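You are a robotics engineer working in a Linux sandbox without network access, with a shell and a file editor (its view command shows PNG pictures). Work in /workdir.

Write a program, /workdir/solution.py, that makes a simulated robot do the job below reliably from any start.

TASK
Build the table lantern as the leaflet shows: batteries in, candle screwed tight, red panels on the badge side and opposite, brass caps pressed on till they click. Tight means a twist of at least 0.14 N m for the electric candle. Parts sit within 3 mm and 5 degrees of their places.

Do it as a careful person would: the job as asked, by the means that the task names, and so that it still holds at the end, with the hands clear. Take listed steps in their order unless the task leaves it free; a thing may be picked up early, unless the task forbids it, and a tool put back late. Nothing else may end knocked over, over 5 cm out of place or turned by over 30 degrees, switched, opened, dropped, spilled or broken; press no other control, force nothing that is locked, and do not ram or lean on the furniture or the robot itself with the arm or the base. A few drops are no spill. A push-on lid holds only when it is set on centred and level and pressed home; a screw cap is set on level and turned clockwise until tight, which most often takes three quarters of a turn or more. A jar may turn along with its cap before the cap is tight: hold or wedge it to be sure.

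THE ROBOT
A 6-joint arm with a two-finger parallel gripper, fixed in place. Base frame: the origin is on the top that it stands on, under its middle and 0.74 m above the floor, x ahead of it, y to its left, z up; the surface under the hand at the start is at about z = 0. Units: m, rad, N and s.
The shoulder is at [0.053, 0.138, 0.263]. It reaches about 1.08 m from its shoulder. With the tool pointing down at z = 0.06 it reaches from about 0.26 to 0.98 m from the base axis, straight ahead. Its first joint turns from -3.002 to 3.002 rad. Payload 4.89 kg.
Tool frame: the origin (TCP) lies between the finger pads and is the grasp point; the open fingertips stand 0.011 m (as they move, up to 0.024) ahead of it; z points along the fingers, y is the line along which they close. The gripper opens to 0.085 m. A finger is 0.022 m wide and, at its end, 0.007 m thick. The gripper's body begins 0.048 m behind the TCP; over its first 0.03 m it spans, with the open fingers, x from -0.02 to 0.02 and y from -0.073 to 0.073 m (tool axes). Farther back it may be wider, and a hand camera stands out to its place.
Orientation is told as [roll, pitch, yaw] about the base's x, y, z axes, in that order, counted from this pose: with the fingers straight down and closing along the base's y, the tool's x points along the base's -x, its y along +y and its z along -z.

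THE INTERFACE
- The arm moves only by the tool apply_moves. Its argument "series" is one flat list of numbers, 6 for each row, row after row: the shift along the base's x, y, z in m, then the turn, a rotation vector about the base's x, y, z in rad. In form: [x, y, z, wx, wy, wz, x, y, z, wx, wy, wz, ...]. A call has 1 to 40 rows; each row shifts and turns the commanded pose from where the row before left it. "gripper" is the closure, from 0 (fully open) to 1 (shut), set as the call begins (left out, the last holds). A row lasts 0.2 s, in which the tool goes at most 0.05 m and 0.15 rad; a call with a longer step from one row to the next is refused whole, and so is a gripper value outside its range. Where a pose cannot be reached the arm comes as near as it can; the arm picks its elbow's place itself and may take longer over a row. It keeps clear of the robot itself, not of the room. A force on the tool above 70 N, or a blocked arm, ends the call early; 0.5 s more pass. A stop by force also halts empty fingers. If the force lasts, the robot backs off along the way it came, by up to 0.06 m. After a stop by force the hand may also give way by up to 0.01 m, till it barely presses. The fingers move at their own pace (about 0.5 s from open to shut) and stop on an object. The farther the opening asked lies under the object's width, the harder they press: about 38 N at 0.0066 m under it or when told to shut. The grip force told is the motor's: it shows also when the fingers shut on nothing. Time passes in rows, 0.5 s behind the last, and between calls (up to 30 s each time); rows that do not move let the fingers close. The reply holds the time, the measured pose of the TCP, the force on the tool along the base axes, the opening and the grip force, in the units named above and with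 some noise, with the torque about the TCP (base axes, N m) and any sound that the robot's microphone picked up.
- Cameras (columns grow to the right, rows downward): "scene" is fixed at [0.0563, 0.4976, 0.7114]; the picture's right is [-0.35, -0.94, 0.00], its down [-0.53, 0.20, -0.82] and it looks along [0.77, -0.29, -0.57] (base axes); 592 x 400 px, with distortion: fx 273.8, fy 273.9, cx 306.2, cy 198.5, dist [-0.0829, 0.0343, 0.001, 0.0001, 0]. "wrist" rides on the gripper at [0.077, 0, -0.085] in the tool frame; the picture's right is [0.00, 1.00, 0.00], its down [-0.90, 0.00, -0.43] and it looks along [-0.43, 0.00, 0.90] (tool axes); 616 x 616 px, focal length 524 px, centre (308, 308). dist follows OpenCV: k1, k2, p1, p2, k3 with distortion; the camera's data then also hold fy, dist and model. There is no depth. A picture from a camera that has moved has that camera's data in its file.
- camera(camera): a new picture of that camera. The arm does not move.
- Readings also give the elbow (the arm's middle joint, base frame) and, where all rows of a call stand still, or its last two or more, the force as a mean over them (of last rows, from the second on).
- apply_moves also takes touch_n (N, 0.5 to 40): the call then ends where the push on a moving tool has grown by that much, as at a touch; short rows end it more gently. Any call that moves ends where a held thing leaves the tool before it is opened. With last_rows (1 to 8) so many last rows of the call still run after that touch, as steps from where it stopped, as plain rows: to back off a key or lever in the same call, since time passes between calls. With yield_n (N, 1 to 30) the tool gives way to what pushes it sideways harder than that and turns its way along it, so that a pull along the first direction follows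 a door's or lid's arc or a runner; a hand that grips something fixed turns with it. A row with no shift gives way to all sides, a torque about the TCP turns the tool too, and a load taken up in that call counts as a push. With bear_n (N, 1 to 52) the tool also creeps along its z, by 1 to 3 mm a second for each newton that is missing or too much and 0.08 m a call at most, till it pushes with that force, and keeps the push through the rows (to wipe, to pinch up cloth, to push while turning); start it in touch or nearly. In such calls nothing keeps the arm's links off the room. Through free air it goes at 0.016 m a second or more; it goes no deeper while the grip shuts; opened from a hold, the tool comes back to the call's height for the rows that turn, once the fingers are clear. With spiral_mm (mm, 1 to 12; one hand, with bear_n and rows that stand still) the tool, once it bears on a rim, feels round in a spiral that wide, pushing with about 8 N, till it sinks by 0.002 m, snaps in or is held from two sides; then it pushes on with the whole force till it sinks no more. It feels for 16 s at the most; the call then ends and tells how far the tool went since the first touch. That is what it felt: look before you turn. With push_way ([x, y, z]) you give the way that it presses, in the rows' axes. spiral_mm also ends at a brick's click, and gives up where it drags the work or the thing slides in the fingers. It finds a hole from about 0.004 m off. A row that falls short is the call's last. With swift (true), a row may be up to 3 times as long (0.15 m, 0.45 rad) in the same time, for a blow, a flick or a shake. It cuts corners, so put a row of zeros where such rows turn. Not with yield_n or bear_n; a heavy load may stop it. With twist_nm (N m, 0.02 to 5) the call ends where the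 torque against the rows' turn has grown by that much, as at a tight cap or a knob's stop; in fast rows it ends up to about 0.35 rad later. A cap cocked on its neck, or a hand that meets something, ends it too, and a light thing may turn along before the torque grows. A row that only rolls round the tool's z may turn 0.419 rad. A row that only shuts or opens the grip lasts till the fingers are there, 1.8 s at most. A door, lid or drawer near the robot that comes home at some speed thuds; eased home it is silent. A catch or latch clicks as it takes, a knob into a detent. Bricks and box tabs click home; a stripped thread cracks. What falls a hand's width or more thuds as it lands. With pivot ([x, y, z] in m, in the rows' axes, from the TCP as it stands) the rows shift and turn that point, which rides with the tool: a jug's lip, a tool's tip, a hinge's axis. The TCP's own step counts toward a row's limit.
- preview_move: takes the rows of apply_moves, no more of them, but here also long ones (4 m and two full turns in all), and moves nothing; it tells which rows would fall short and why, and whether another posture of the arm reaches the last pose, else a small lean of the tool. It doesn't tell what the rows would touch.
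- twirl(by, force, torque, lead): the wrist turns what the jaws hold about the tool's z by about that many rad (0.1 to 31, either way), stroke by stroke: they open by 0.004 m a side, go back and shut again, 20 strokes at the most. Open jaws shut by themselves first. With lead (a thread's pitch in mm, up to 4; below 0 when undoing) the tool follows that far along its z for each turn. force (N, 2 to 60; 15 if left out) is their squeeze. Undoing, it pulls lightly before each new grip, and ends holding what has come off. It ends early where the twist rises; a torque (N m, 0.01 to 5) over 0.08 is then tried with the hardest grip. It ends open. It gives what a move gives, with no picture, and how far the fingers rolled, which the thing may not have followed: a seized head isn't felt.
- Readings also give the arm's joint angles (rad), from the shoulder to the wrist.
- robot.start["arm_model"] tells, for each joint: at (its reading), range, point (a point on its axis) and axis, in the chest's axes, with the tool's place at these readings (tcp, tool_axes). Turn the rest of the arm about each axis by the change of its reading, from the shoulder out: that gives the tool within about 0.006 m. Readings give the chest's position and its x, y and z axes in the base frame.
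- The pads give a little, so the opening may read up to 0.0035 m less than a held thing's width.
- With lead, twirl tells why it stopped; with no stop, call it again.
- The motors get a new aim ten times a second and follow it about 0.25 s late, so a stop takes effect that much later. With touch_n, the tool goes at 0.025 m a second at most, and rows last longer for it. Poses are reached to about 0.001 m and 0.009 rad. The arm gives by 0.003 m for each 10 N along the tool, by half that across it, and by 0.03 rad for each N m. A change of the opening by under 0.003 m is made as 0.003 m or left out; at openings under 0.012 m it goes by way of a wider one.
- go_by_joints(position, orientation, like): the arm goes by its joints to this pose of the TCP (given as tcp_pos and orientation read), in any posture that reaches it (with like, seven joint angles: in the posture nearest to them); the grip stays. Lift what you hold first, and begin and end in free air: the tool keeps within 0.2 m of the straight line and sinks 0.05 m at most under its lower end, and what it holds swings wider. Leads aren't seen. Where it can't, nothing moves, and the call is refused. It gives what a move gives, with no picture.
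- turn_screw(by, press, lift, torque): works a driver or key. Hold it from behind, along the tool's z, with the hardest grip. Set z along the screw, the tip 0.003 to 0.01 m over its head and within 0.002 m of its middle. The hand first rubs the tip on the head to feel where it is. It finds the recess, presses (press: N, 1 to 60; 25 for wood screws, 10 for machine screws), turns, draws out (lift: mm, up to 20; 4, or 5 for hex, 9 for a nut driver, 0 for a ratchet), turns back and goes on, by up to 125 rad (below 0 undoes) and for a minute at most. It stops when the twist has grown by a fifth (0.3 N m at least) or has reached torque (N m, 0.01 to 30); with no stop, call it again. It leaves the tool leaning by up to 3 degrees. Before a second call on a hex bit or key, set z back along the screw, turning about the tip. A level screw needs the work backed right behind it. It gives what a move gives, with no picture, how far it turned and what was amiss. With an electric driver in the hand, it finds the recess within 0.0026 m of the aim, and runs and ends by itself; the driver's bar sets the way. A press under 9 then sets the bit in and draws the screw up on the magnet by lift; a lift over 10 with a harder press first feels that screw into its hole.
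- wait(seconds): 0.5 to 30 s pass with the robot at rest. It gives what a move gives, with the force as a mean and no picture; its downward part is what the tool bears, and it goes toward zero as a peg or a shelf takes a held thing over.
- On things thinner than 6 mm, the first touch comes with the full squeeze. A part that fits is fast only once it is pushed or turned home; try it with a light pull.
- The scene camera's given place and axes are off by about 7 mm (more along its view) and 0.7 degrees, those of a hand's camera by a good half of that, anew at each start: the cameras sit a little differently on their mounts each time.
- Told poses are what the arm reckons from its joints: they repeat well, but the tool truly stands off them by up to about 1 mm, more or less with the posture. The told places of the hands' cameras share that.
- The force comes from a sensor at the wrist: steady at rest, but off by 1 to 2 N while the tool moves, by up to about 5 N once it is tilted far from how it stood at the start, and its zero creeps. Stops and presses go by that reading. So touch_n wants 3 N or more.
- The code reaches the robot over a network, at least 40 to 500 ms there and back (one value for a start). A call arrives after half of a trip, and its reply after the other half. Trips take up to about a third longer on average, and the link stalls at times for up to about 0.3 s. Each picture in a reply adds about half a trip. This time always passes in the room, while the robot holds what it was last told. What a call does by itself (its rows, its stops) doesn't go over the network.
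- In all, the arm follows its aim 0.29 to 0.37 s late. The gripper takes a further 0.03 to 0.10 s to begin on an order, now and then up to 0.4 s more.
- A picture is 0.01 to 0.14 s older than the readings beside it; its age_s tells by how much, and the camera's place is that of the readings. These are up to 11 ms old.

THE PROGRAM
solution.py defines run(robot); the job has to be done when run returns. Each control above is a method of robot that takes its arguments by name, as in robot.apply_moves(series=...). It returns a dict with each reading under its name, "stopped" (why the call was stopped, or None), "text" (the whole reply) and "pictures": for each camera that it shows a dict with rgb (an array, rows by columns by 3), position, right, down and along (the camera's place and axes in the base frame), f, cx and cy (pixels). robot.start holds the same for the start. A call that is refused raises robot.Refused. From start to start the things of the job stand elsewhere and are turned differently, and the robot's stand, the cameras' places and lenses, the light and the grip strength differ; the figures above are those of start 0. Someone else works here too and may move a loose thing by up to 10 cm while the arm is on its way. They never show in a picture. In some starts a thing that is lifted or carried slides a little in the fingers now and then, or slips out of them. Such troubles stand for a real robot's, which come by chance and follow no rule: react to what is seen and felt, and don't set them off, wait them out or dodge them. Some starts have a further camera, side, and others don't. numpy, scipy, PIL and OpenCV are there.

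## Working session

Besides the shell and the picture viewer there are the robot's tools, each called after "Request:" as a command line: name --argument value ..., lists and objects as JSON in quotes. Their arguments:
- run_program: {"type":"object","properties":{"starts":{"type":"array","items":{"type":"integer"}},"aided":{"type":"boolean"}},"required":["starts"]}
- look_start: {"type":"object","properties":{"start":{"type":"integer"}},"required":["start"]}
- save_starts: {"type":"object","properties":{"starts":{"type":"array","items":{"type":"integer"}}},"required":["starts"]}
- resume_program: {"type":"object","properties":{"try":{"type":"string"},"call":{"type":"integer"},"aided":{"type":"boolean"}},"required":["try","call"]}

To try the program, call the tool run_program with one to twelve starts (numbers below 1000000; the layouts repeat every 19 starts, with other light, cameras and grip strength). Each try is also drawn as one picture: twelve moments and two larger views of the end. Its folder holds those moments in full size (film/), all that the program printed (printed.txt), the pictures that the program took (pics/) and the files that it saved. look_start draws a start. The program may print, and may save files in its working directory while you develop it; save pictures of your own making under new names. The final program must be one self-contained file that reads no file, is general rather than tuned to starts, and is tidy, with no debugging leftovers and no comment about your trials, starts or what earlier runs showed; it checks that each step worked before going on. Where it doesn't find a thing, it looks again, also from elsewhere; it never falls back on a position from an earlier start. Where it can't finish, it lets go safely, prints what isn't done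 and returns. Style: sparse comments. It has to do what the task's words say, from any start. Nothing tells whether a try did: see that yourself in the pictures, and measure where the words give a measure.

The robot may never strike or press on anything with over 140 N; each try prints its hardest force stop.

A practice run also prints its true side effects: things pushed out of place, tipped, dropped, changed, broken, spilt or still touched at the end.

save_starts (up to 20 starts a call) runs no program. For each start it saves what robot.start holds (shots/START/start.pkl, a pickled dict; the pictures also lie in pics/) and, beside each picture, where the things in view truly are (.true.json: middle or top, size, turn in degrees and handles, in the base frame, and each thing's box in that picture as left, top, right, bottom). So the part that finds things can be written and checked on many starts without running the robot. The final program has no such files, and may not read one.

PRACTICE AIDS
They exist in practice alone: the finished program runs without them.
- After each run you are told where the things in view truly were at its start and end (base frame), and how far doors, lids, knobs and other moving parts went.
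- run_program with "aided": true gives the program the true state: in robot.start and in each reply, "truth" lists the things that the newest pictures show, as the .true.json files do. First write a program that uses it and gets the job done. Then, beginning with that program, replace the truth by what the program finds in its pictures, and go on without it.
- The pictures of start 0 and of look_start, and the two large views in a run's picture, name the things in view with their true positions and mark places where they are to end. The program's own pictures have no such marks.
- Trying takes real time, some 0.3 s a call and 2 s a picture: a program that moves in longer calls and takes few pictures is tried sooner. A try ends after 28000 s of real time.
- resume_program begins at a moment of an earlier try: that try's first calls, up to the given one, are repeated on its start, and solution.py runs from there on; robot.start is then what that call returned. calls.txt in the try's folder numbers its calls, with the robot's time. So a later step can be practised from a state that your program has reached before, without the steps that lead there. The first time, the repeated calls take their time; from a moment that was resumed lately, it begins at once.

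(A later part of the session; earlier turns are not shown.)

```bash
cd /workdir && cat src/k_job.py src/j_handler.py
```

```text
# ---------------------------------------------------------------- the job

class Builder(Handler):
    def __init__(self, robot):
        super().__init__(robot)
        self.chores = [self.take_stock, self.place_base, self.clear_caps]
        self.leaflet_home, self.unsettled = None, False

    def seats_for(self, part):
        """The empty seats that suit a part, the farthest first."""
        return sorted((seat for seat in self.free_seats(part.kind) if seat.red == part.red),
                      key=lambda seat: -np.hypot(*(self.base.pose @ seat.pose)[:2, 3]))

    def goals(self, part):
        return [self.base.pose @ seat.pose for seat in self.seats_for(part)], CLEAR[part.kind] + HEADROOM

    def place_base(self):
        T = roomy_place(self.base, self.scene.but(self.base), self.scene.z)
        if max(apart(T, self.base.pose)) > 0.005:
            self.slide(self.base, T)
            self.base_moved = True

    def clear_caps(self):
        """Moves away caps that the finished lantern would shut in."""
        walls = lantern(self.base.pose, "post", "panel", "strip", "frame")
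        staying = [t for t in self.scene.things if t.kind not in NEEDED] + walls
        for cap in self.scene.all("cap"):
            if not Planner(cap, staying, self.scene.z).can_take():
                place, move = self.planner(cap).detour(*self.goals(cap), walls)
                if move:
                    self.take(cap, move)
                    self.set_down(place)

    def fetch(self, kind):
        """Takes a part of this kind, or else brings one nearer to being taken."""
        parts = sorted((t for t in self.scene.all(kind) if not t.seat), key=lambda t: -np.hypot(*t.pose[:2, 3]))
        for part in parts:
            move = self.planner(part).move(part.pose, *self.goals(part))
            if move:
                return self.take(part, move)
        for part in parts:
            place, move = self.planner(part).detour(*self.goals(part))
            if move:
                self.take(part, move)
                return self.set_down(place)
        for part, leaflet in itertools.product(parts, self.scene.all("leaflet")):
            T = self.planner(part).leaflet_aside(leaflet, *self.goals(part))
            if T is not None:
                self.leaflet_home = leaflet.pose if self.leaflet_home is None else self.leaflet_home
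                return self.slide(leaflet, T)
        raise Trouble(f"no {kind} can be reached")

    def return_leaflet(self):
        if not self.scene.all("leaflet"):
            self.restock("leaflet")
        self.slide(self.scene.all("leaflet")[0], self.leaflet_home)
        self.leaflet_home = None

    def secure(self, part):
        """Screws or presses a seated part home."""
        if part.kind == "candle":
            self.screw(part)
        else:
            self.press(part)
        part.secured = True

    def step(self):
        """Does the next thing that the job needs. Returns False once nothing is left."""
        loose = [t for t in self.seated if not t.secured]
        kind = next((seat.kind for seat in self.free_seats()), None)
        if self.base_moved and self.take_stock not in self.chores:
            self.find_lantern()
        elif self.held and self.held.kind == kind:
            self.insert(self.seats_for(self.held))
        elif self.held:
            self.set_down()
        elif self.last_seen:
            self.restock(next(iter(self.last_seen)))
        elif self.chores:
            self.chores[0]()
            self.chores.pop(0)
        elif loose:
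            self.secure(loose[0])
        elif self.leaflet_home is not None and kind in ("frame", None):
            self.return_leaflet()
        elif kind is None:
            return False
        elif len(self.scene.all(kind)) < NEEDED[kind]:
            self.restock(kind)
        else:
            self.fetch(kind)
        return True

    def attempt(self, action):
        """The action's result, or True after printing why it failed."""
        try:
            return action()
        except (Trouble, self.arm.robot.Refused) as trouble:
            print("setback:", trouble)
            log('SETBACK', trouble)  # DEV
            self.unsettled = True
            return True

    def recover(self):
        """Takes stock after a setback. Where the arm has touched something, the leaflet's place is in doubt."""
        self.attempt(self.check_grip)
        self.attempt(self.get_clear)
        if self.arm.leant:
            self.attempt(self.withdraw)
            self.last_seen["leaflet"] = None
        self.unsettled = self.arm.leant = False

    def build(self):
        done = fruitless = 0
        while fruitless < PATIENCE and self.attempt(self.step):
            if self.unsettled or self.arm.leant:
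                self.recover()
            fruitless += 1
            if sum(t.secured for t in self.seated) > done:
                done, fruitless, self.tried = done + 1, 0, []
            save(self)  # DEV

    def finish(self):
        if self.held:
            self.attempt(self.set_down)
        if self.leaflet_home is not None and not self.held:
            self.attempt(self.return_leaflet)
        self.attempt(self.withdraw)
        home = [t.seat for t in self.seated if t.secured]
        missing = collections.Counter(seat.kind for seat in SEATS if seat not in home)
        undone = [f"{count} x {kind} not fitted" for kind, count in missing.items()]
        undone += ["leaflet not put back"] * (self.leaflet_home is not None)
        print("not done: " + ", ".join(undone) if undone else "the lantern is built")


def run(robot):
    builder = Builder(robot)
    builder.build()
    builder.finish()


# ---------------------------------------------------------------- handling things

class Handler(Finder):
    def __init__(self, robot):
        super().__init__(robot)
        self.held_width, self.tried = 0.0, []

    def planner(self, part):
        return Planner(part, self.scene.but(part), self.scene.z, self.tried)

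    def close_on(self, tool, width):
        """Goes in from the standoff and shuts the fingers. Backs out again unless they meet that width."""
        arm, opening = self.arm, self.arm.width
        arm.through((backed(tool, STANDOFF - 0.01), 0.005), (backed(tool, 0.004), 0.005), (tool, 0.002), touch_n=6)
        if apart(arm.tool, tool)[0] < 0.003:
            arm.grip(0)
            log('  gripped', arm.width, diff(inverse(tool) @ arm.tool), arm.force, arm.reading['grasp_force'])  # DEV
            if abs(arm.width - width) < min(0.005, 0.5 * width):
                return True
            arm.grip(opening)
        arm.line(backed(tool, STANDOFF), 0.01)
        return False

    def take(self, part, move):
        arm, grip = self.arm, move.grip
        log('TAKE', part.kind, desc(part.pose), move.cost, joints_for(move.start @ grip.tool))  # DEV
        part.pose = move.start
        self.tried.append(part.pose @ grip.tool)
        self.open_to(move.opening)
        self.go(backed(part.pose @ grip.tool, STANDOFF))
        self.confirm(part, self.snap())
        if self.space(part).gap(part.pose @ grip.tool) < -0.001:
            raise Trouble(f"no room for the fingers at the {part.kind}")
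        if not self.close_on(part.pose @ grip.tool, grip.width):
            self.forget(part)
            raise Trouble(f"the fingers missed the {part.kind}")
        error = inverse(arm.tool) @ part.pose @ grip.tool
        self.held, self.held_width = part, arm.width
        self.hold = pose(error[:3, 3] * (1, 0, 1), rot(rotvec(error[:3, :3]) * EY)) @ inverse(grip.tool)
        arm.shift(0.03 * (part.pose[:3, 2] if part.racked else EZ), 0.005)
        self.check_grip()

    @property
    def grip_lost(self):
        return self.arm.width < 0.5 * self.held_width

    def check_grip(self):
        if self.held and self.grip_lost:
            part, self.held = self.held, None
            part.pose = self.arm.tool @ self.hold
            self.forget(part)
            raise Trouble(f"the {part.kind} slipped out of the fingers")

    def see_hold(self, view):
        """Corrects how the part sits in the fingers, also where a flat-sided one has slid between them."""
        part, tool, others = self.held, view.tool, self.scene.but(self.held)
        pads = backed(tool, 0.01 - fingertip(self.held_width))
        found = fit(part.shape, part.pose, [view], (0.001, 0.0005, 0.0003, 0.004, 0.02, 0.004), others, pads, 0.002)
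        log('  hold', diff(inverse(pads) @ found.pose @ inverse(part.pose) @ pads), found.score, found.count)  # DEV
        if part.kind not in ROUND:
            swung = [pads @ turned(EY, a) @ inverse(pads) @ part.pose for a in np.linspace(-0.3, 0.3, 31)]
            slid = max((fit(part.shape, T, [view], (0.001, 0.0005, 0.001, 0.004, 0.02, 0.004), others, pads, 0.002)
                        for T in likeliest(part.shape, swung, [view], others, 0.012, 0.001, [EZ])[:4]),
                       key=lambda f: f.support)
            if slid.support > found.support + 1.5:
                log('  SLID', diff(inverse(pads) @ slid.pose @ inverse(part.pose) @ pads), slid.score, slid.count)  # DEV
                found = slid
        if found.score > 0.4:
            part.pose, self.hold = found.pose, inverse(tool) @ found.pose

    def release(self):
        arm = self.arm
        self.held, self.base_checked = None, False
        arm.grip(self.held_width + 0.008)
        arm.fly(straight(arm.aim, backed(arm.tool, RETREAT), 0.02))

    def over(self, goal, height):
        """The tool's pose with the held part this far over the goal."""
        return shifted(goal, height * EZ) @ inverse(self.hold)

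    def height_over(self, goal):
        return (self.arm.tool @ self.hold - goal)[2, 3]

    def lower(self, goal, *stages):
        """Lowers the held part through these heights, each with its stride, until it meets something."""
        gentle = 6 if self.held.kind in ("panel", "strip") else 10
        self.arm.through(*[(self.over(goal, height), stride) for height, stride in stages], touch_n=gentle)
        log('  lower', diff(inverse(goal) @ self.arm.tool @ self.hold), self.arm.force)  # DEV

    def enter(self, goal, inside, feel_round):
        """Lowers the held part past the rim of its seat. Returns whether it got below that height."""
        self.lower(goal, (self.height_over(goal) - 0.002, 0.002), (inside - 0.007, 0.002))
        if feel_round and self.height_over(goal) > inside:
            self.check_grip()
            self.arm.follow([self.arm.aim] * 2, bear_n=8, spiral_mm=3, push_way=[0.0, 0.0, -1.0])
            log('  spiral', diff(inverse(goal) @ self.arm.tool @ self.hold), self.arm.force)  # DEV
        return self.height_over(goal) < inside

    def bring_home(self, goal):
        """Takes a part that has entered its seat to the bottom. Returns whether it is deep enough to be let go."""
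        kind = self.held.kind
        if kind != "battery" and self.height_over(goal) > 0.003 and not self.grip_lost:
            self.lower(goal, (0.002, 0.005), (-0.008, 0.002))
        if kind in ROUND and self.height_over(goal) > 0.003 and not self.grip_lost:
            self.push(self.over(goal, 0), 30 if kind == "battery" else 12, lambda: self.height_over(goal) < 0.001)
        return kind in ROUND or self.grip_lost or self.height_over(goal) < 0.007

    def push(self, target, limit, arrived):
        """Bears down by steps, steering against the arm's sideways give, until arrived() or the force limit."""
        arm, idle = self.arm, self.arm.force[2]
        for _ in range(80):
            if arrived() or arm.force[2] - idle > limit:
                break
            if arm.shift(np.r_[0.6 * (target - arm.tool)[:2, 3], -0.0025]):
                break
            log('    push', (arm.tool - target)[:3, 3] * 1e3, arm.force)  # DEV
        done = arrived()
        arm.line(arm.tool, 0.005)
        return done

    def aim_at(self, place, height):
        """Hovers over a place on the lantern until a picture agrees, and returns that place as seen."""
        for _ in range(3):
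            self.arm.line(self.over(self.base.pose @ place, height), 0.005, touch_n=6)
            self.check_grip()
            view = self.snap()
            self.see_hold(view.without_load())
            seen = self.see_lantern(view)
            self.move_lantern(seen)
            if near(self.held.pose, shifted(seen @ place, height * EZ), 0.004, 0.04):
                break
        return seen @ place

    def insert(self, seats):
        """Puts the held part into one of these seats, or down again if this grip won't do."""
        part = self.held
        entry, clear = ENTRY[part.kind], CLEAR[part.kind]
        _, k, goal = self.planner(part).putting([self.base.pose @ seat.pose for seat in seats], clear + HEADROOM,
                                                inverse(self.hold), self.held_width, 0.002)
        if goal is None or abs(self.hold[1, 2]) > 0.1:
            self.set_down()
            raise Trouble(f"the {part.kind} has to be taken anew")
        place = inverse(self.base.pose) @ goal
        log('PUT', SEATS.index(seats[k]), joints_for(self.over(goal, 0)))  # DEV
        self.tried.append(self.over(goal, 0))
        self.go(self.over(goal, clear + HEADROOM))
        for attempt in range(3):
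            again = attempt > 0 or part.kind == "candle"
            goal = self.aim_at(place, (entry if again else clear) + 0.006)
            self.arm.clicked = False
            if self.enter(goal, INSIDE[part.kind], again) and self.bring_home(goal):
                part.seat, part.pose = seats[k], self.base.pose @ place
                part.secured = part.kind not in ROUND and not self.grip_lost and abs(self.height_over(goal)) < 0.0015
                return self.release()
        self.arm.line(self.over(goal, clear + HEADROOM), 0.005)
        self.set_down()
        raise Trouble(f"the {part.kind} does not go into its seat")

    def set_down(self, place=None):
        """Lays the held part at this place, or else back in its rack or on a free spot."""
        part, planner = self.held, self.planner(self.held)
        slots = [slot.pose for slot in Scene(planner.others).empty_slots(part.kind)]
        places = [place] if place is not None else slots + planner.resting_places()
        _, k, goal = planner.putting(places, 0.03, inverse(self.hold), self.held_width, 0.002)
        if goal is None:
            raise Trouble(f"nowhere to put the {part.kind} down")
        log('DOWN', desc(goal))  # DEV
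        self.tried.append(self.over(goal, 0))
        self.go(self.over(goal, 0.03))
        self.check_grip()
        if place is None and k < len(slots) and not self.enter(goal, 0.006, True):
            self.arm.line(self.over(goal, 0.03), 0.005)
            raise Trouble(f"the {part.kind} does not go back into its rack")
        self.arm.through((self.over(goal, min(0.005, self.height_over(goal))), 0.005), (self.over(goal, -0.002), 0.001), touch_n=4)
        part.pose = goal
        self.release()

    def press(self, part):
        """Pushes a seated part home with the shut fingers."""
        arm = self.arm
        self.open_to(0)
        ridge = np.linspace(-0.015, 0.015, 31) if part.kind in ("panel", "strip", "frame") else np.zeros(1)
        top = carry(part.seat.pose, ridge[:, None] * EX + part.shape.bounds[1][2] * EZ)
        spot, space = carry(self.base.pose, top.mean(0)), self.space(part)
        rise = max(INSIDE[part.kind] + 0.008, HEADROOM) * EZ
        for lean in (0, 0.12, 0.24, 0.36):
            axes = rot(EZ * bearing(spot)) @ rot(-EY * lean)
            poses = [backed(pose(spot - 0.009 * EZ, axes @ rot(EZ * yaw) @ DOWN), fingertip(0) + 0.009)
                     for yaw in np.arange(12) * PI / 6]
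            costs = [awkwardness(space, T, shifted(T, rise)) + 0.05 * apart(T, arm.aim)[1] for T in poses]
            if min(costs) < np.inf:
                break
        else:
            raise Trouble(f"no way to press on the {part.kind}")
        touching = inverse(self.base.pose) @ poses[np.argmin(costs)]
        self.go(shifted(self.base.pose @ touching, rise))
        self.move_lantern(self.see_lantern(self.snap()))
        touching = self.base.pose @ touching

        def proud():
            ahead = carry(inverse(arm.tool) @ self.base.pose, top)
            return ahead[np.all(np.abs(ahead[:, :2]) < (0.011, 0.007), axis=1), 2].min(initial=1) - fingertip(0)

        def home():
            return arm.clicked and proud() < 0.0016 if part.kind == "cap" else proud() < 0.001

        arm.through((shifted(touching, 0.015 * EZ), 0.004), (shifted(touching, -0.008 * EZ), 0.0015), touch_n=4)
        log('PRESS', part.kind, lean, proud() * 1e3)  # DEV
        present = proud() > -0.004
        done = present and (home() or self.push(touching, 50 if part.kind in ROUND else 12, home) or proud() < 0.0012)
        log('  pressed', done, proud() * 1e3)  # DEV
        arm.fly(straight(arm.aim, shifted(touching, rise), 0.01))
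        if not present:
            self.forget(part)
        if not done:
            raise Trouble(f"the {part.kind} is not home")

    def screw(self, candle):
        """Turns the candle clockwise, stroke by stroke, until it holds the twist."""
        arm, grip, opening = self.arm, grips(candle)[0], 0.064
        self.open_to(opening)

        def stroke():
            space, spot = self.space(candle), carry(candle.pose, grip.tool[:3, 3])
            poses = [pose(spot, rot(-EZ * a) @ DOWN) for a in np.arange(52) * PI / 13]
            runs = [list(run) for free, run in itertools.groupby(poses, lambda T: space.gap(T) > 0.004) if free]
            if not runs or max(map(len, runs)) < 3:
                raise Trouble("no room to turn the candle")
            return max(runs, key=len)

        self.go(backed(stroke()[0], STANDOFF))
        self.move_lantern(self.see_lantern(self.snap()))
        way, total, twist = stroke(), 0.0, 0.0
        idle = arm.twist
        if not self.close_on(way[0], grip.width):
            self.forget(candle)
            raise Trouble("the candle is not on its socket")
        while True:
            start = arm.reading["joint angles"][-1]
            sinking = [shifted(T, -THREAD_PITCH * k / 26 * EZ) for k, T in enumerate(way)]
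            if arm.follow(sinking[1:], twist_nm=0.1):
                while twist < TIGHT and joints_for(way[-1])[5] - arm.reading["joint angles"][-1] > 0.07:
                    arm.follow([arm.aim @ turned(EZ, 0.06)])
                    twist = arm.twist - idle
                    log('  twist', total + arm.reading["joint angles"][-1] - start, twist)  # DEV
            total += arm.reading["joint angles"][-1] - start
            log('SCREW', total, arm.twist - idle, arm.force)  # DEV
            arm.grip(opening)
            if twist >= TIGHT or total > 8 * PI:
                break
            way = [shifted(T, (sinking[-1] - way[-1])[:3, 3]) for T in way]
            arm.fly(way[::-1])
            idle = arm.twist
            arm.grip(0)
        arm.fly(straight(arm.aim, backed(arm.aim, STANDOFF), 0.02))
        candle.pose = self.base.pose @ pose(0.0355 * EZ)
        if twist < TIGHT:
            raise Trouble("the candle does not tighten")

    def slide(self, thing, T):
        """Draws the base or the leaflet over the table to this pose."""
        arm, move = self.arm, self.planner(thing).slide(T)
        if move is None:
            raise Trouble(f"no way to move the {thing.kind}")
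        log('SLIDE', thing.kind, desc(thing.pose), desc(T))  # DEV
        self.tried.append(thing.pose @ move.grip.tool)
        self.open_to(move.opening)
        self.go(backed(thing.pose @ move.grip.tool, STANDOFF))
        if thing is self.base:
            self.move_lantern(self.see_lantern(self.snap()))
        if not self.close_on(thing.pose @ move.grip.tool, move.grip.width):
            if thing is not self.base:
                self.forget(thing)
            raise Trouble(f"the fingers missed the {thing.kind}")
        hold = inverse(arm.tool) @ thing.pose
        stopped = arm.line(T @ inverse(thing.pose) @ arm.aim, 0.004, touch_n=25 if thing is self.base else 8)
        reached = arm.tool @ hold
        thing.pose = level(*reached[:2, 3], self.scene.z, heading(reached[:3, 0]))
        log('  slid', desc(thing.pose), arm.force)  # DEV
        arm.grip(move.opening)
        arm.fly(straight(arm.aim, backed(arm.tool, RETREAT), 0.02))
        if stopped:
            raise Trouble(f"the {thing.kind} met something")

    def get_clear(self):
        """Backs the hand out of a tight spot after a step has failed."""
        arm, space = self.arm, self.space()
        if space.gap(arm.tool) < 0.003 or np.linalg.norm(arm.force) > 10:
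            ways = [shifted(arm.tool, 0.04 * EZ)] + ([] if self.held else [backed(arm.tool, 0.04)])
            arm.line(max(ways, key=space.gap), 0.005, touch_n=20)
```

```bash
cd /workdir && cat src/e_arm.py src/f_worker.py src/h_seats.py && cat harness.py
```

```text
# ---------------------------------------------------------------- the arm

SHOULDER = np.array([0.06, 0.0, 0.263])
UPPER_ARM, FOREARM, WRIST, SIDESTEP, HAND = 0.425, 0.392, 0.1, 0.134, 0.242
JOINT_LOW = np.array([-2.4, -1.0, 0.22, -1.0, 0.45, -2.98])
JOINT_HIGH = np.array([2.0, 1.8, 2.72, 4.6, 2.6, 2.98])
OPEN = 0.085


class Trouble(Exception):
    """A step did not go as planned."""


class Blocked(Trouble):
    """The arm cannot get to where it should."""


def joints_for(T):
    """The joint angles for a tool pose with the elbow up, or None."""
    z = T[:3, 2]
    hub = T[:3, 3] - HAND * z - SHOULDER
    swing = heading(hub) - np.arcsin(min(SIDESTEP / np.hypot(hub[0], hub[1]), 1))
    ahead, left = np.array([np.cos(swing), np.sin(swing), 0]), np.array([-np.sin(swing), np.cos(swing), 0])
    pitch = np.arctan2(-z @ ahead, -z[2])
    link = np.cos(pitch) * ahead - np.sin(pitch) * EZ
    out, up = (hub - WRIST * link) @ ahead, (hub - WRIST * link)[2]
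    cosine = (out ** 2 + up ** 2 - UPPER_ARM ** 2 - FOREARM ** 2) / (2 * UPPER_ARM * FOREARM)
    if abs(cosine) > 1:
        return None
    elbow = np.arccos(cosine)
    lift = np.arctan2(out, up) - np.arctan2(FOREARM * np.sin(elbow), UPPER_ARM + FOREARM * cosine)
    roll = np.arctan2(link @ T[:3, 1], -link @ T[:3, 0])
    q = np.array([swing, lift, elbow, lift + elbow - pitch, np.arccos(np.clip(z @ left, -1, 1)), roll])
    return q if np.all((JOINT_LOW < q) & (q < JOINT_HIGH)) else None


def skeleton(q):
    """The arm's left direction, its elbow, wrist and hub, and the tool pose."""
    ahead, left = np.array([np.cos(q[0]), np.sin(q[0]), 0]), np.array([-np.sin(q[0]), np.cos(q[0]), 0])
    pitch = q[1] + q[2] - q[3]
    elbow = SHOULDER + UPPER_ARM * (np.sin(q[1]) * ahead + np.cos(q[1]) * EZ)
    wrist = elbow + FOREARM * (np.sin(q[1] + q[2]) * ahead + np.cos(q[1] + q[2]) * EZ)
    hub = wrist + SIDESTEP * left + WRIST * (np.cos(pitch) * ahead - np.sin(pitch) * EZ)
    axes = rot(EZ * q[0]) @ rot(EY * pitch) @ rot(EX * (PI / 2 - q[4])) @ DOWN @ rot(EZ * q[5])
    return left, elbow, wrist, hub, pose(hub + HAND * axes[:, 2], axes)


def tool_at(q):
    return skeleton(q)[-1]


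def beads(a, b, radius, count):
    return np.c_[a + np.linspace(0, 1, count)[:, None] * (b - a), np.full(count, radius)]


def packed(low, high):
    """Balls that fill a box given in mm."""
    low, high = np.minimum(low, high) * MM, np.maximum(low, high) * MM
    r = min(high - low) / 2
    grid = [np.linspace(a + r, b - r, 1 + int(np.ceil((b - a - 2 * r) / (1.4 * r) - 0.01))) for a, b in zip(low, high)]
    return np.array([(*p, r) for p in itertools.product(*grid)] + [(*p, 0) for p in itertools.product(*zip(low, high))])


@functools.cache
def hand_balls(width):
    """The hand at an opening given in mm, as balls in the tool's frame."""
    tip, half = fingertip(width * MM) / MM, width / 2
    boxes = [((-20, -65 - width / 10, -85), (20, 65 + width / 10, -58)), ((-20, -40, -70), (20, 40, -48)),
             ((-58, -18, -128), (-35, 18, -92)), ((40, -16, -135), (101, 16, -88))]
    for s in (-1, 1):
        boxes += [((-11, s * half, tip - 38), (11, s * (half + 7), tip)),
                  ((-12, s * (half + 3), tip - 45), (12, s * (half + 13), tip - 12)),
                  ((-17, s * (half + 2), tip - 60), (17, s * (half + 31), tip - 42)),
                  ((-19, s * half, -70), (19, s * (53 + 0.24 * width), tip - 58))]
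    return np.concatenate([packed(*box) for box in boxes] + [beads(-0.11 * EZ, -0.15 * EZ, 0.042, 3)])


def body_balls(q, width, load):
    """The arm, the hand and the points that it carries, or None where the hand is too near the arm."""
    left, elbow, wrist, hub, T = skeleton(q)
    side, z = wrist + SIDESTEP * left, T[:3, 2]
    hand = np.concatenate([hand_balls(round(width / MM)), np.c_[load, np.zeros(len(load))]])
    hand = np.c_[carry(T, hand[:, :3]), hand[:, 3]]
    limbs = np.concatenate([beads(SHOULDER - 0.12 * EZ, SHOULDER, 0.08, 3),
                            beads(SHOULDER + 0.14 * left, elbow + 0.14 * left, 0.07, 13),
                            beads(elbow + 0.15 * left, elbow + 0.01 * left, 0.068, 5),
                            beads(elbow + 0.007 * left, wrist + 0.007 * left, 0.046, 17)])
    if np.min(cdist(hand[:, :3], limbs[:, :3]) - hand[:, 3:] - limbs[:, 3]) < 0.011:
        return None
    return np.concatenate([hand, limbs, [(*wrist, 0.061), (*(SHOULDER + 0.14 * left), 0.08)],
                           beads(wrist - 0.02 * left, side, 0.047, 5),
                           beads(side + 0.2 * (side - hub), hub, 0.045, 4), beads(hub - 0.02 * z, hub + 0.07 * z, 0.045, 3)])


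def joint_line(a, b):
    """Tool poses, a row apart, that take the joints straight from a to b."""
    steps = max(1, int(np.ceil(np.abs(b - a).max() / 0.14)))
    while True:
        poses = [tool_at(a + (b - a) * t) for t in np.linspace(0, 1, steps + 1)]
        most = np.max([np.divide(apart(*pair), (0.046, 0.14)) for pair in zip(poses, poses[1:])])
        if most <= 1:
            return poses[1:]
        steps = int(steps * most) + 1


def straight(A, B, stride=0.04):
    return between(A, B, max(1, int(np.ceil(np.max(np.divide(apart(A, B), (stride, min(0.14, 8 * stride))))))))


class Space:
    """Tells where the arm may go among some things, with a given opening and load."""

    def __init__(self, things, floor, width=OPEN, load=np.zeros((0, 3)), slack=0.0):
        self.things = [(t.shape, inverse(t.pose), t.centre) for t in things]
        self.floor, self.width, self.load, self.slack = floor, width, load, slack

    def gaps(self, postures):
        """The clearance at each posture, or -1 all through if any cannot be taken."""
        balls = []
        for q in postures:
            balls.append(None if q is None else body_balls(q, self.width, self.load))
            if balls[-1] is None:
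                return np.full(len(postures), -1.0)
        centres, radii = np.array(balls)[..., :3], np.array(balls)[..., 3]
        heights = centres[..., 2] - radii - self.floor
        gaps = np.minimum(np.minimum(5 * heights, heights + 0.005), 0.04)
        for shape, back, middle in self.things:
            close = np.sum((centres - middle) ** 2, axis=-1) < (radii + shape.radius + 0.05) ** 2
            if close.any():
                gaps[close] = np.minimum(gaps[close], shape.distance(carry(back, centres[close])) - radii[close])
        return gaps.min(1) + self.slack

    def gap(self, *poses):
        """The least clearance on straight lines through these tool poses."""
        way = list(poses[:1]) + [T for pair in zip(poses, poses[1:]) for T in straight(*pair, 0.015)]
        postures = [joints_for(T) for T in way]
        least = self.gaps(postures).min()
        return -1.0 if least > -1 and np.abs(np.diff(postures, axis=0)).max(initial=0) > 0.5 else least

    def open_between(self, a, b, room, first=1.0, last=1.0):
        """Whether the joints can go straight with this much room, or less near a tight end."""
        length = np.abs(b - a) @ (0.8, 0.8, 0.55, 0.35, 0.35, 0.1)
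        t = np.linspace(0, 1, int(length / 0.02) + 4)
        first, last = (0.6 * min(gap, 3 * gap - 0.001) for gap in (first, last))
        need = np.minimum(np.minimum(first + 8 * room * length * t, last + 8 * room * length * (1 - t)), room)
        return all(np.all(self.gaps(a + (b - a) * t[k::4, None]) > need[k::4]) for k in (2, 0, 1, 3))

    def route(self, A, B):
        """Postures that lead from one tool pose to the other, straight or up and over, or None."""
        a, b = joints_for(A), joints_for(B)
        if a is None or b is None:
            return None
        first, last = self.gaps([a, b])
        for room in (0.025, 0.012, 0.005):
            if self.open_between(a, b, room, first, last):
                return [a, b]
            leaving, coming = [], []
            for height, righted in itertools.product(self.floor + np.arange(0.16, 0.56, 0.065), (False, True)):
                for T, q, gap, found, others in ((A, a, first, leaving, coming), (B, b, last, coming, leaving)):
                    via = raised(T, height, righted)
                    if via is None or any(np.abs(via - v).max() < 0.03 for v in found):
                        continue
                    if self.open_between(q, via, room, gap):
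                        found.append(via)
                        for other in others[:-3:-1]:
                            if self.open_between(via, other, room):
                                return [a, via, other, b] if found is leaving else [a, other, via, b]
        return None

    def way_out(self, T):
        """Postures that wind from a hemmed-in pose up into open air, found by a random tree, or None."""
        chance, ways = np.random.default_rng(0), [(T, [joints_for(T)])]
        for _ in range(1500 if joints_for(T) is not None else 0):
            A, way = ways[min(int(chance.exponential(0.2 * len(ways))), len(ways) - 1)]
            gap = self.gaps(way[-1:])[0]
            if A[2, 3] > self.floor + 0.36 and gap > 0.025:
                return way
            B = pose(A[:3, 3] + 0.01 * (EZ - A[:3, 2]) + chance.normal(0, 0.015, 3), rot(chance.normal(0, 0.08, 3)) @ A[:3, :3])
            q = joints_for(B)
            if q is not None and self.open_between(way[-1], q, 0.006, gap):
                direct = len(way) > 1 and self.open_between(way[-2], q, 0.006, self.gaps(way[-2:-1])[0])
                ways.append((B, (way[:-1] if direct else way) + [q]))
                ways.sort(key=lambda w: -w[0][2, 3])
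        return None

    def winding_route(self, A, B):
        out, home = self.way_out(A), self.way_out(B)
        across = out and home and self.route(tool_at(out[-1]), tool_at(home[-1]))
        return across and out[:-1] + across + home[-2::-1]


def raised(T, height, righted):
    """A posture with the tool over this pose, drawn in or out as far as the reach needs."""
    axes = T[:3, :3]
    if righted:
        axes = rot(unit(np.cross(axes[:, 2], -EZ)) * np.arccos(np.clip(-axes[2, 2], -1, 1))) @ axes
    for scale in (1, 0.97, 0.94, 0.9, 0.85, 0.78, 1.15, 1.4):
        q = joints_for(pose((*T[:2, 3] * scale, max(height, T[2, 3])), axes))
        if q is not None:
            return q
    return None


class Arm:
    def __init__(self, robot):
        self.robot, self.reading = robot, robot.start
        self.aim, self.doubt = self.tool, np.full(6, 0.3)
        self.clicked = self.leant = False

    @property
    def tool(self):
        return pose(self.reading["tcp_pos"], Rotation.from_euler("xyz", self.reading["orientation"]).as_matrix() @ DOWN)

    @property
    def width(self):
        return float(np.clip(self.reading["width"], 0, OPEN))

    @property
    def force(self):
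        return np.array(self.reading["contact_force"])

    @property
    def twist(self):
        return self.reading["torque"][2]

    def heed_reply(self):
        """Notes what the last reply tells. Returns why the move counts as cut short, if it does."""
        text = self.reading["text"]
        self.clicked |= "snap" in text or "click" in text
        if "leant on" in text and not self.leant:
            self.leant = True
            return "the arm touched something"
        return "a pose is out of reach" if "out of reach" in text else self.reading["stopped"]

    def follow(self, poses, **options):
        """Sends one row for each pose. Returns why the robot stopped, if it did."""
        for first in range(0, len(poses), 40):
            way = [self.aim] + poses[first:first + 40]
            rows = [(*(B[:3, 3] - A[:3, 3]), *rotvec(B[:3, :3] @ A[:3, :3].T)) for A, B in zip(way, way[1:])]
            self.reading = self.robot.apply_moves(series=[float(v) for row in rows for v in row], **options)
            self.aim, stopped, tool = way[-1], self.heed_reply(), self.tool
            if stopped and "row's line" in stopped:
                passed = [T for pair in zip(way, way[1:]) for T in [pair[0]] + straight(*pair, 0.0002)]
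                self.aim = min(passed, key=lambda T: np.hypot(*np.multiply(apart(T, tool), (1, 0.05))))
                self.doubt += 50 * unit(np.multiply(rows[-1], (1, 1, 1, 0.05, 0.05, 0.05))) ** 2
            elif stopped or "bear_n" in options or "yield_n" in options:
                self.lose_track()
            if stopped:
                return stopped
        return None

    def through(self, *stations, **options):
        """Goes straight from station to station, each a pose and the stride to reach it with."""
        poses = [self.aim]
        for T, stride in stations:
            poses += straight(poses[-1], T, stride)
        return self.follow(poses[1:], **options)

    def line(self, T, stride=0.04, **options):
        return self.through((T, stride), **options)

    def shift(self, by, stride=0.04, **options):
        return self.line(shifted(self.aim, by), stride, **options)

    def fly(self, poses, **options):
        """A move through free air, at whose end the reckoned aim is checked against the reading."""
        stopped = self.follow(poses + poses[-1:], **options)
        if stopped:
            raise Trouble(stopped)
        tool, gain = self.tool, self.doubt / (self.doubt + 1)
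        self.aim = pose(self.aim[:3, 3] + gain[:3] * (tool - self.aim)[:3, 3],
                        rot(gain[3:] * rotvec(tool[:3, :3] @ self.aim[:3, :3].T)) @ self.aim[:3, :3])
        self.doubt = gain
        if apart(tool, self.aim)[0] > 0.003:
            self.lose_track()

    def lose_track(self):
        self.aim, self.doubt = self.tool, np.full(6, 50.0)

    def grip(self, width):
        self.follow([self.aim] * 2, gripper=float(np.clip(1 - width / OPEN, 0, 1)))


# ---------------------------------------------------------------- moving and looking

CAMERA, GAZE = np.array([0.077, 0.0, -0.085]), unit(np.array([-0.43, 0.0, 0.9]))
# arcs of survey poses: distance from the arm's axis, pitch of the tool, bearings in degrees
SURVEY_LEFT = ((0.40, 0.44, (17, 50)), (0.60, 0.12, (45, 27, 9, -9)))
SURVEY_RIGHT = ((0.60, 0.12, (-27, -45)), (0.40, 0.44, (-50, -17)))
WORK_AREA = ((0.05, -0.85), (1.05, 0.75))


def bearing(point):
    return heading(point - SHOULDER)


class Worker:
    """The arm with its camera and what is known of the things around it."""

    def __init__(self, robot):
        self.arm, self.lens, self.scene = Arm(robot), Lens(), Scene()
        self.held, self.hold = None, None

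    def space(self, *ignored):
        load = carry(self.hold, self.held.shape.cloud) if self.held else np.zeros((0, 3))
        return Space(self.scene.but(self.held, *ignored), self.scene.z, self.arm.width, load)

    def go(self, T):
        space = self.space()
        route = space.route(self.arm.aim, T) or space.winding_route(self.arm.aim, T)
        if route is None:
            raise Blocked("no free way for the arm")
        legs = [joint_line(a, b) for a, b in zip(route, route[1:])]
        self.arm.fly([P for leg in legs for P in leg + leg[-1:]][:-1])

    def withdraw(self):
        posture = raised(self.arm.aim, 0.42, True)
        if posture is None:
            posture = raised(pose(self.arm.aim[:3, 3], rot(EZ * bearing(self.arm.aim[:3, 3])) @ DOWN), 0.42, True)
        self.go(tool_at(posture))

    def open_to(self, width):
        """Sets the opening of the empty fingers, first rising clear of anything that they would meet."""
        if Space(self.scene.things, self.scene.z, width).gap(self.arm.aim) < 0.004:
            self.withdraw()
        self.arm.grip(width)

    def snap(self):
        picture = self.arm.robot.camera(camera="wrist")["pictures"]["wrist"]
        if self.held:
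            self.held.pose = self.arm.tool @ self.hold
        return View(picture, self.lens, self.arm.tool, self.arm.width, [copy.copy(self.held)] if self.held else [])

    def look(self, points, distance, earlier=(), ignored=(), slant=0.0):
        """A view of the points from a free place, and from another side than the earlier views."""
        target, space, here = points.mean(0), self.space(), joints_for(self.arm.aim)
        others, options = self.scene.but(self.held, *ignored), []
        for far, lean, yaw in itertools.product((1, 1.3, 1.7), (0, 0.3, 0.6), np.arange(12) * PI / 6):
            axes = rot(EZ * bearing(target)) @ rot(-EY * lean) @ rot(EZ * yaw) @ rot(-EY * slant) @ DOWN
            eye = target - far * distance * axes @ GAZE
            T = pose(eye - axes @ CAMERA, axes)
            q = joints_for(T)
            if q is not None:
                alike = max((unit(target - v.pose[:3, 3]) @ axes @ GAZE for v in earlier), default=0)
                travel = 0 if here is None else np.abs(q - here).max()
                hidden = covered(eye, points, others).mean()
                options.append((far + lean + 0.1 * travel + 4 * hidden + 8 * max(alike - 0.8, 0), T))
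        for _, T in sorted(options, key=lambda o: o[0]):
            if space.gap(T) > 0.015 and space.route(self.arm.aim, T):
                self.go(T)
                return self.snap()
        raise Blocked("no place to look from")

    def survey(self, arcs, offset):
        """Views of the work area from above, from those poses that are free."""
        views = []
        self.withdraw()
        for radius, pitch, bearings in arcs:
            for angle in np.radians(bearings) + offset:
                spot = SHOULDER[:2] + radius * np.array([np.cos(angle), np.sin(angle)])
                T = pose((*spot, 0.42), rot(EZ * angle) @ rot(EY * pitch) @ DOWN)
                if self.space().gap(T) > 0.005:
                    self.go(T)
                    views.append(self.snap())
        return views


# ---------------------------------------------------------------- the lantern

class Seat:
    """A part's place in the base's frame."""

    def __init__(self, kind, place, red=False):
        self.kind, self.pose, self.red = kind, place, red


def side(k, z):
    """The middle of a side of the lantern; side 0 has the badge."""
    return turned(EZ, k * PI / 2) @ pose((0, -0.058, z))


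# in the leaflet's order
SEATS = ([Seat("battery", pose((0.00835 * a, 0, 0.035))) for a in (-1, 1)]
         + [Seat("candle", pose(0.042 * EZ))]
         + [Seat("post", level(0.058 * a, 0.058 * b, 0.014, k * PI / 2)) for k, (a, b) in enumerate(CORNERS)]
         + [Seat("panel", side(k, 0.035), red=k % 2 == 0) for k in range(4)]
         + [Seat("strip", side(k, 0.147)) for k in range(4)]
         + [Seat("frame", pose(0.185 * EZ))]
         + [Seat("cap", pose((0.058 * a, 0.058 * b, 0.1975))) for a, b in CORNERS])
NEEDED = collections.Counter(seat.kind for seat in SEATS)
# how far over its seat a part meets the rim, is surely past the rim, and is clear of the lantern
ENTRY = {"battery": 0.020, "candle": 0.013, "post": 0.021, "panel": 0.150, "strip": 0.038, "frame": 0.023, "cap": 0.0105}
INSIDE = {"battery": 0.0175, "candle": 0.009, "post": 0.013, "panel": 0.142, "strip": 0.030, "frame": 0.015, "cap": 0.0065}
CLEAR = {**ENTRY, "candle": 0.044, "panel": 0.173, "strip": 0.061}
HEADROOM = 0.025
THREAD_PITCH, TIGHT = 0.0032, 0.2
PATIENCE = 20


def lantern(T, *kinds):
    return [Thing(seat.kind, T @ seat.pose) for seat in SEATS if seat.kind in kinds]


def roomy_place(base, others, floor):
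    """The nearest pose of the base at which the arm reaches all round the lantern and no part is shut in."""
    def suits(T):
        for part in others:
            if part.kind in ("battery", "candle", "panel", "strip") and np.linalg.norm(part.centre - T[:3, 3]) < 0.25:
                walls = [Thing("base", T)] if part.kind in ROUND else lantern(T, "post", "panel")
                if not Planner(part, walls, floor).can_take():
                    return False
        for panel in lantern(T, "panel"):
            planner = Planner(panel, [], floor)
            if all(planner.putting([panel.pose], 0.2, grip.tool, grip.width)[0] == np.inf for grip in planner.grips[:10]):
                return False
        return True

    marks = np.arange(-5, 6) * 0.015
    places = slides(base, itertools.product(marks, marks, np.arange(-2, 3) * 0.2), others)
    return next(filter(suits, places), base.pose)
# ---- development harness
import pickle, time, base64, zlib, traceback
np.set_printoptions(suppress=True, linewidth=200, precision=2)
CALLS = [0]
VERBOSE = [False]
def desc(T): return f'({T[0,3]*1e3:.1f},{T[1,3]*1e3:.1f},{T[2,3]*1e3:.1f}) yaw {np.degrees(heading(T[:3,0] if abs(T[2,2])>.7 else T[:3,2])):.1f} tilt {np.degrees(np.arccos(np.clip(T[2,2],-1,1))):.1f}'
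def diff(T): return 'd(%.1f,%.1f,%.1f)mm r(%.0f,%.0f,%.0f)' % (*T[:3,3]*1e3, *rotvec(T[:3,:3])*1e3)
T0 = time.time()
def log(*a): print(f'[{CALLS[0]} {time.time()-T0:.0f}s]', *[f'{x:.3g}' if isinstance(x, float) else x for x in a], file=LOG, flush=True)
LOG = open('log.txt', 'w')
RAW = open('raw.txt', 'w')
class Counted:
    def __init__(s, robot): s._r = robot; s.start = robot.start; s.Refused = robot.Refused; s.truth = None
    def __getattr__(s, name):
        def call(**k):
            r = getattr(s._r, name)(**k); CALLS[0] += 1
            s.truth = r.get('truth', s.truth)
            if 'tcp_pos' in r:
                ser = np.array(k.get('series', [0]*6)).reshape(-1, 6)
                print(CALLS[0], name[:5], len(ser), ser.sum(0)*1e3, {a: b for a, b in k.items() if a != 'series'}, 't', r['time_s'], np.array(r['tcp_pos'])*1e3, r['orientation'], 'F', r['contact_force'], 'M', r['torque'], 'w', r['width'], r['grasp_force'], r['stopped'], '|', ' '.join(l for l in r['text'].split('\n') if not l.startswith(('time_s', 'tcp_pos', 'orientation', 'contact_force', 'torque', 'width', 'grasp_force', 'joint angles', 'elbow', 'chest'))), file=RAW, flush=True)
            return r
        return call
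_snap = Worker.snap
def snap(self):
    v = _snap(self); v.call = CALLS[0]
    pickle.dump(dict(jpg=cv2.imencode('.jpg', v.rgb, [1, 98, cv2.IMWRITE_JPEG_SAMPLING_FACTOR, cv2.IMWRITE_JPEG_SAMPLING_FACTOR_444])[1], told=v.told, tool=v.tool, width=self.arm.width, f=v.focal, mid=v.middle, state=state(self), truth=self.arm.robot.truth), open('v%03d.pkl' % CALLS[0], 'wb'))
    tr = self.arm.robot.truth
    if tr and self.held:
        tr = tr['things'] if isinstance(tr, dict) else tr
        c = [t for t in tr if self.held.kind in t['name'] and 'rack' not in t['name'] and 'holder' not in t['name'] and 'centre' in t]
        if c:
            t = min(c, key=lambda t: np.linalg.norm(self.held.centre - t['centre'])); d = (t['centre'] - self.held.centre) * 1e3
            log('  true' if np.linalg.norm(d) < 2.2 else '  TRUE', d.round(1), 'tilt', t['tilt'])
    return v
Worker.snap = snap
def state(w):
    th = w.scene.things
    L = lambda v: v.tolist() if isinstance(v, (np.ndarray, np.generic)) else SEATS.index(v) if isinstance(v, Seat) else v
    return dict(err=w.lens.error.tolist(), cast=w.lens.cast.tolist(), z=float(w.scene.z), aim=w.arm.aim.tolist(), held=th.index(w.held) if w.held in th else None, hold=None if w.hold is None else w.hold.tolist(),
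        things=[{k: L(v) for k, v in t.__dict__.items() if k != 'shape'} for t in th], extra={k: L(v) for k, v in w.__dict__.items() if isinstance(v, (bool, int, float, str, np.ndarray)) and k != 'hold'},
        chores=[c.__name__ for c in w.chores], last_seen={k: L(v) for k, v in w.last_seen.items()})
def save(w):
    pickle.dump(state(w), open('st%03d.pkl' % CALLS[0], 'wb'))
def restore(w, s):
    w.lens.error, w.lens.cast, w.scene.z, w.arm.aim = np.array(s['err']), np.array(s['cast'], np.float32), s['z'], np.array(s['aim'])
    w.scene.things = []; A = lambda d: {k: np.array(v) if isinstance(v, list) else v for k, v in d.items()}
    for d in s['things']:
        t = Thing(d['kind'], None); t.__dict__.update(A(d)); w.scene.things.append(t)
        if t.seat is not None: t.seat = SEATS[t.seat]
    w.base = (w.scene.all('base') or [None])[0]; w.held = None if s['held'] is None else w.scene.things[s['held']]; w.hold = None if s['hold'] is None else np.array(s['hold'])
    w.__dict__.update(A(s.get('extra', {}))); w.chores = [getattr(w, c) for c in s['chores']]; w.last_seen = A(s['last_seen'])
```

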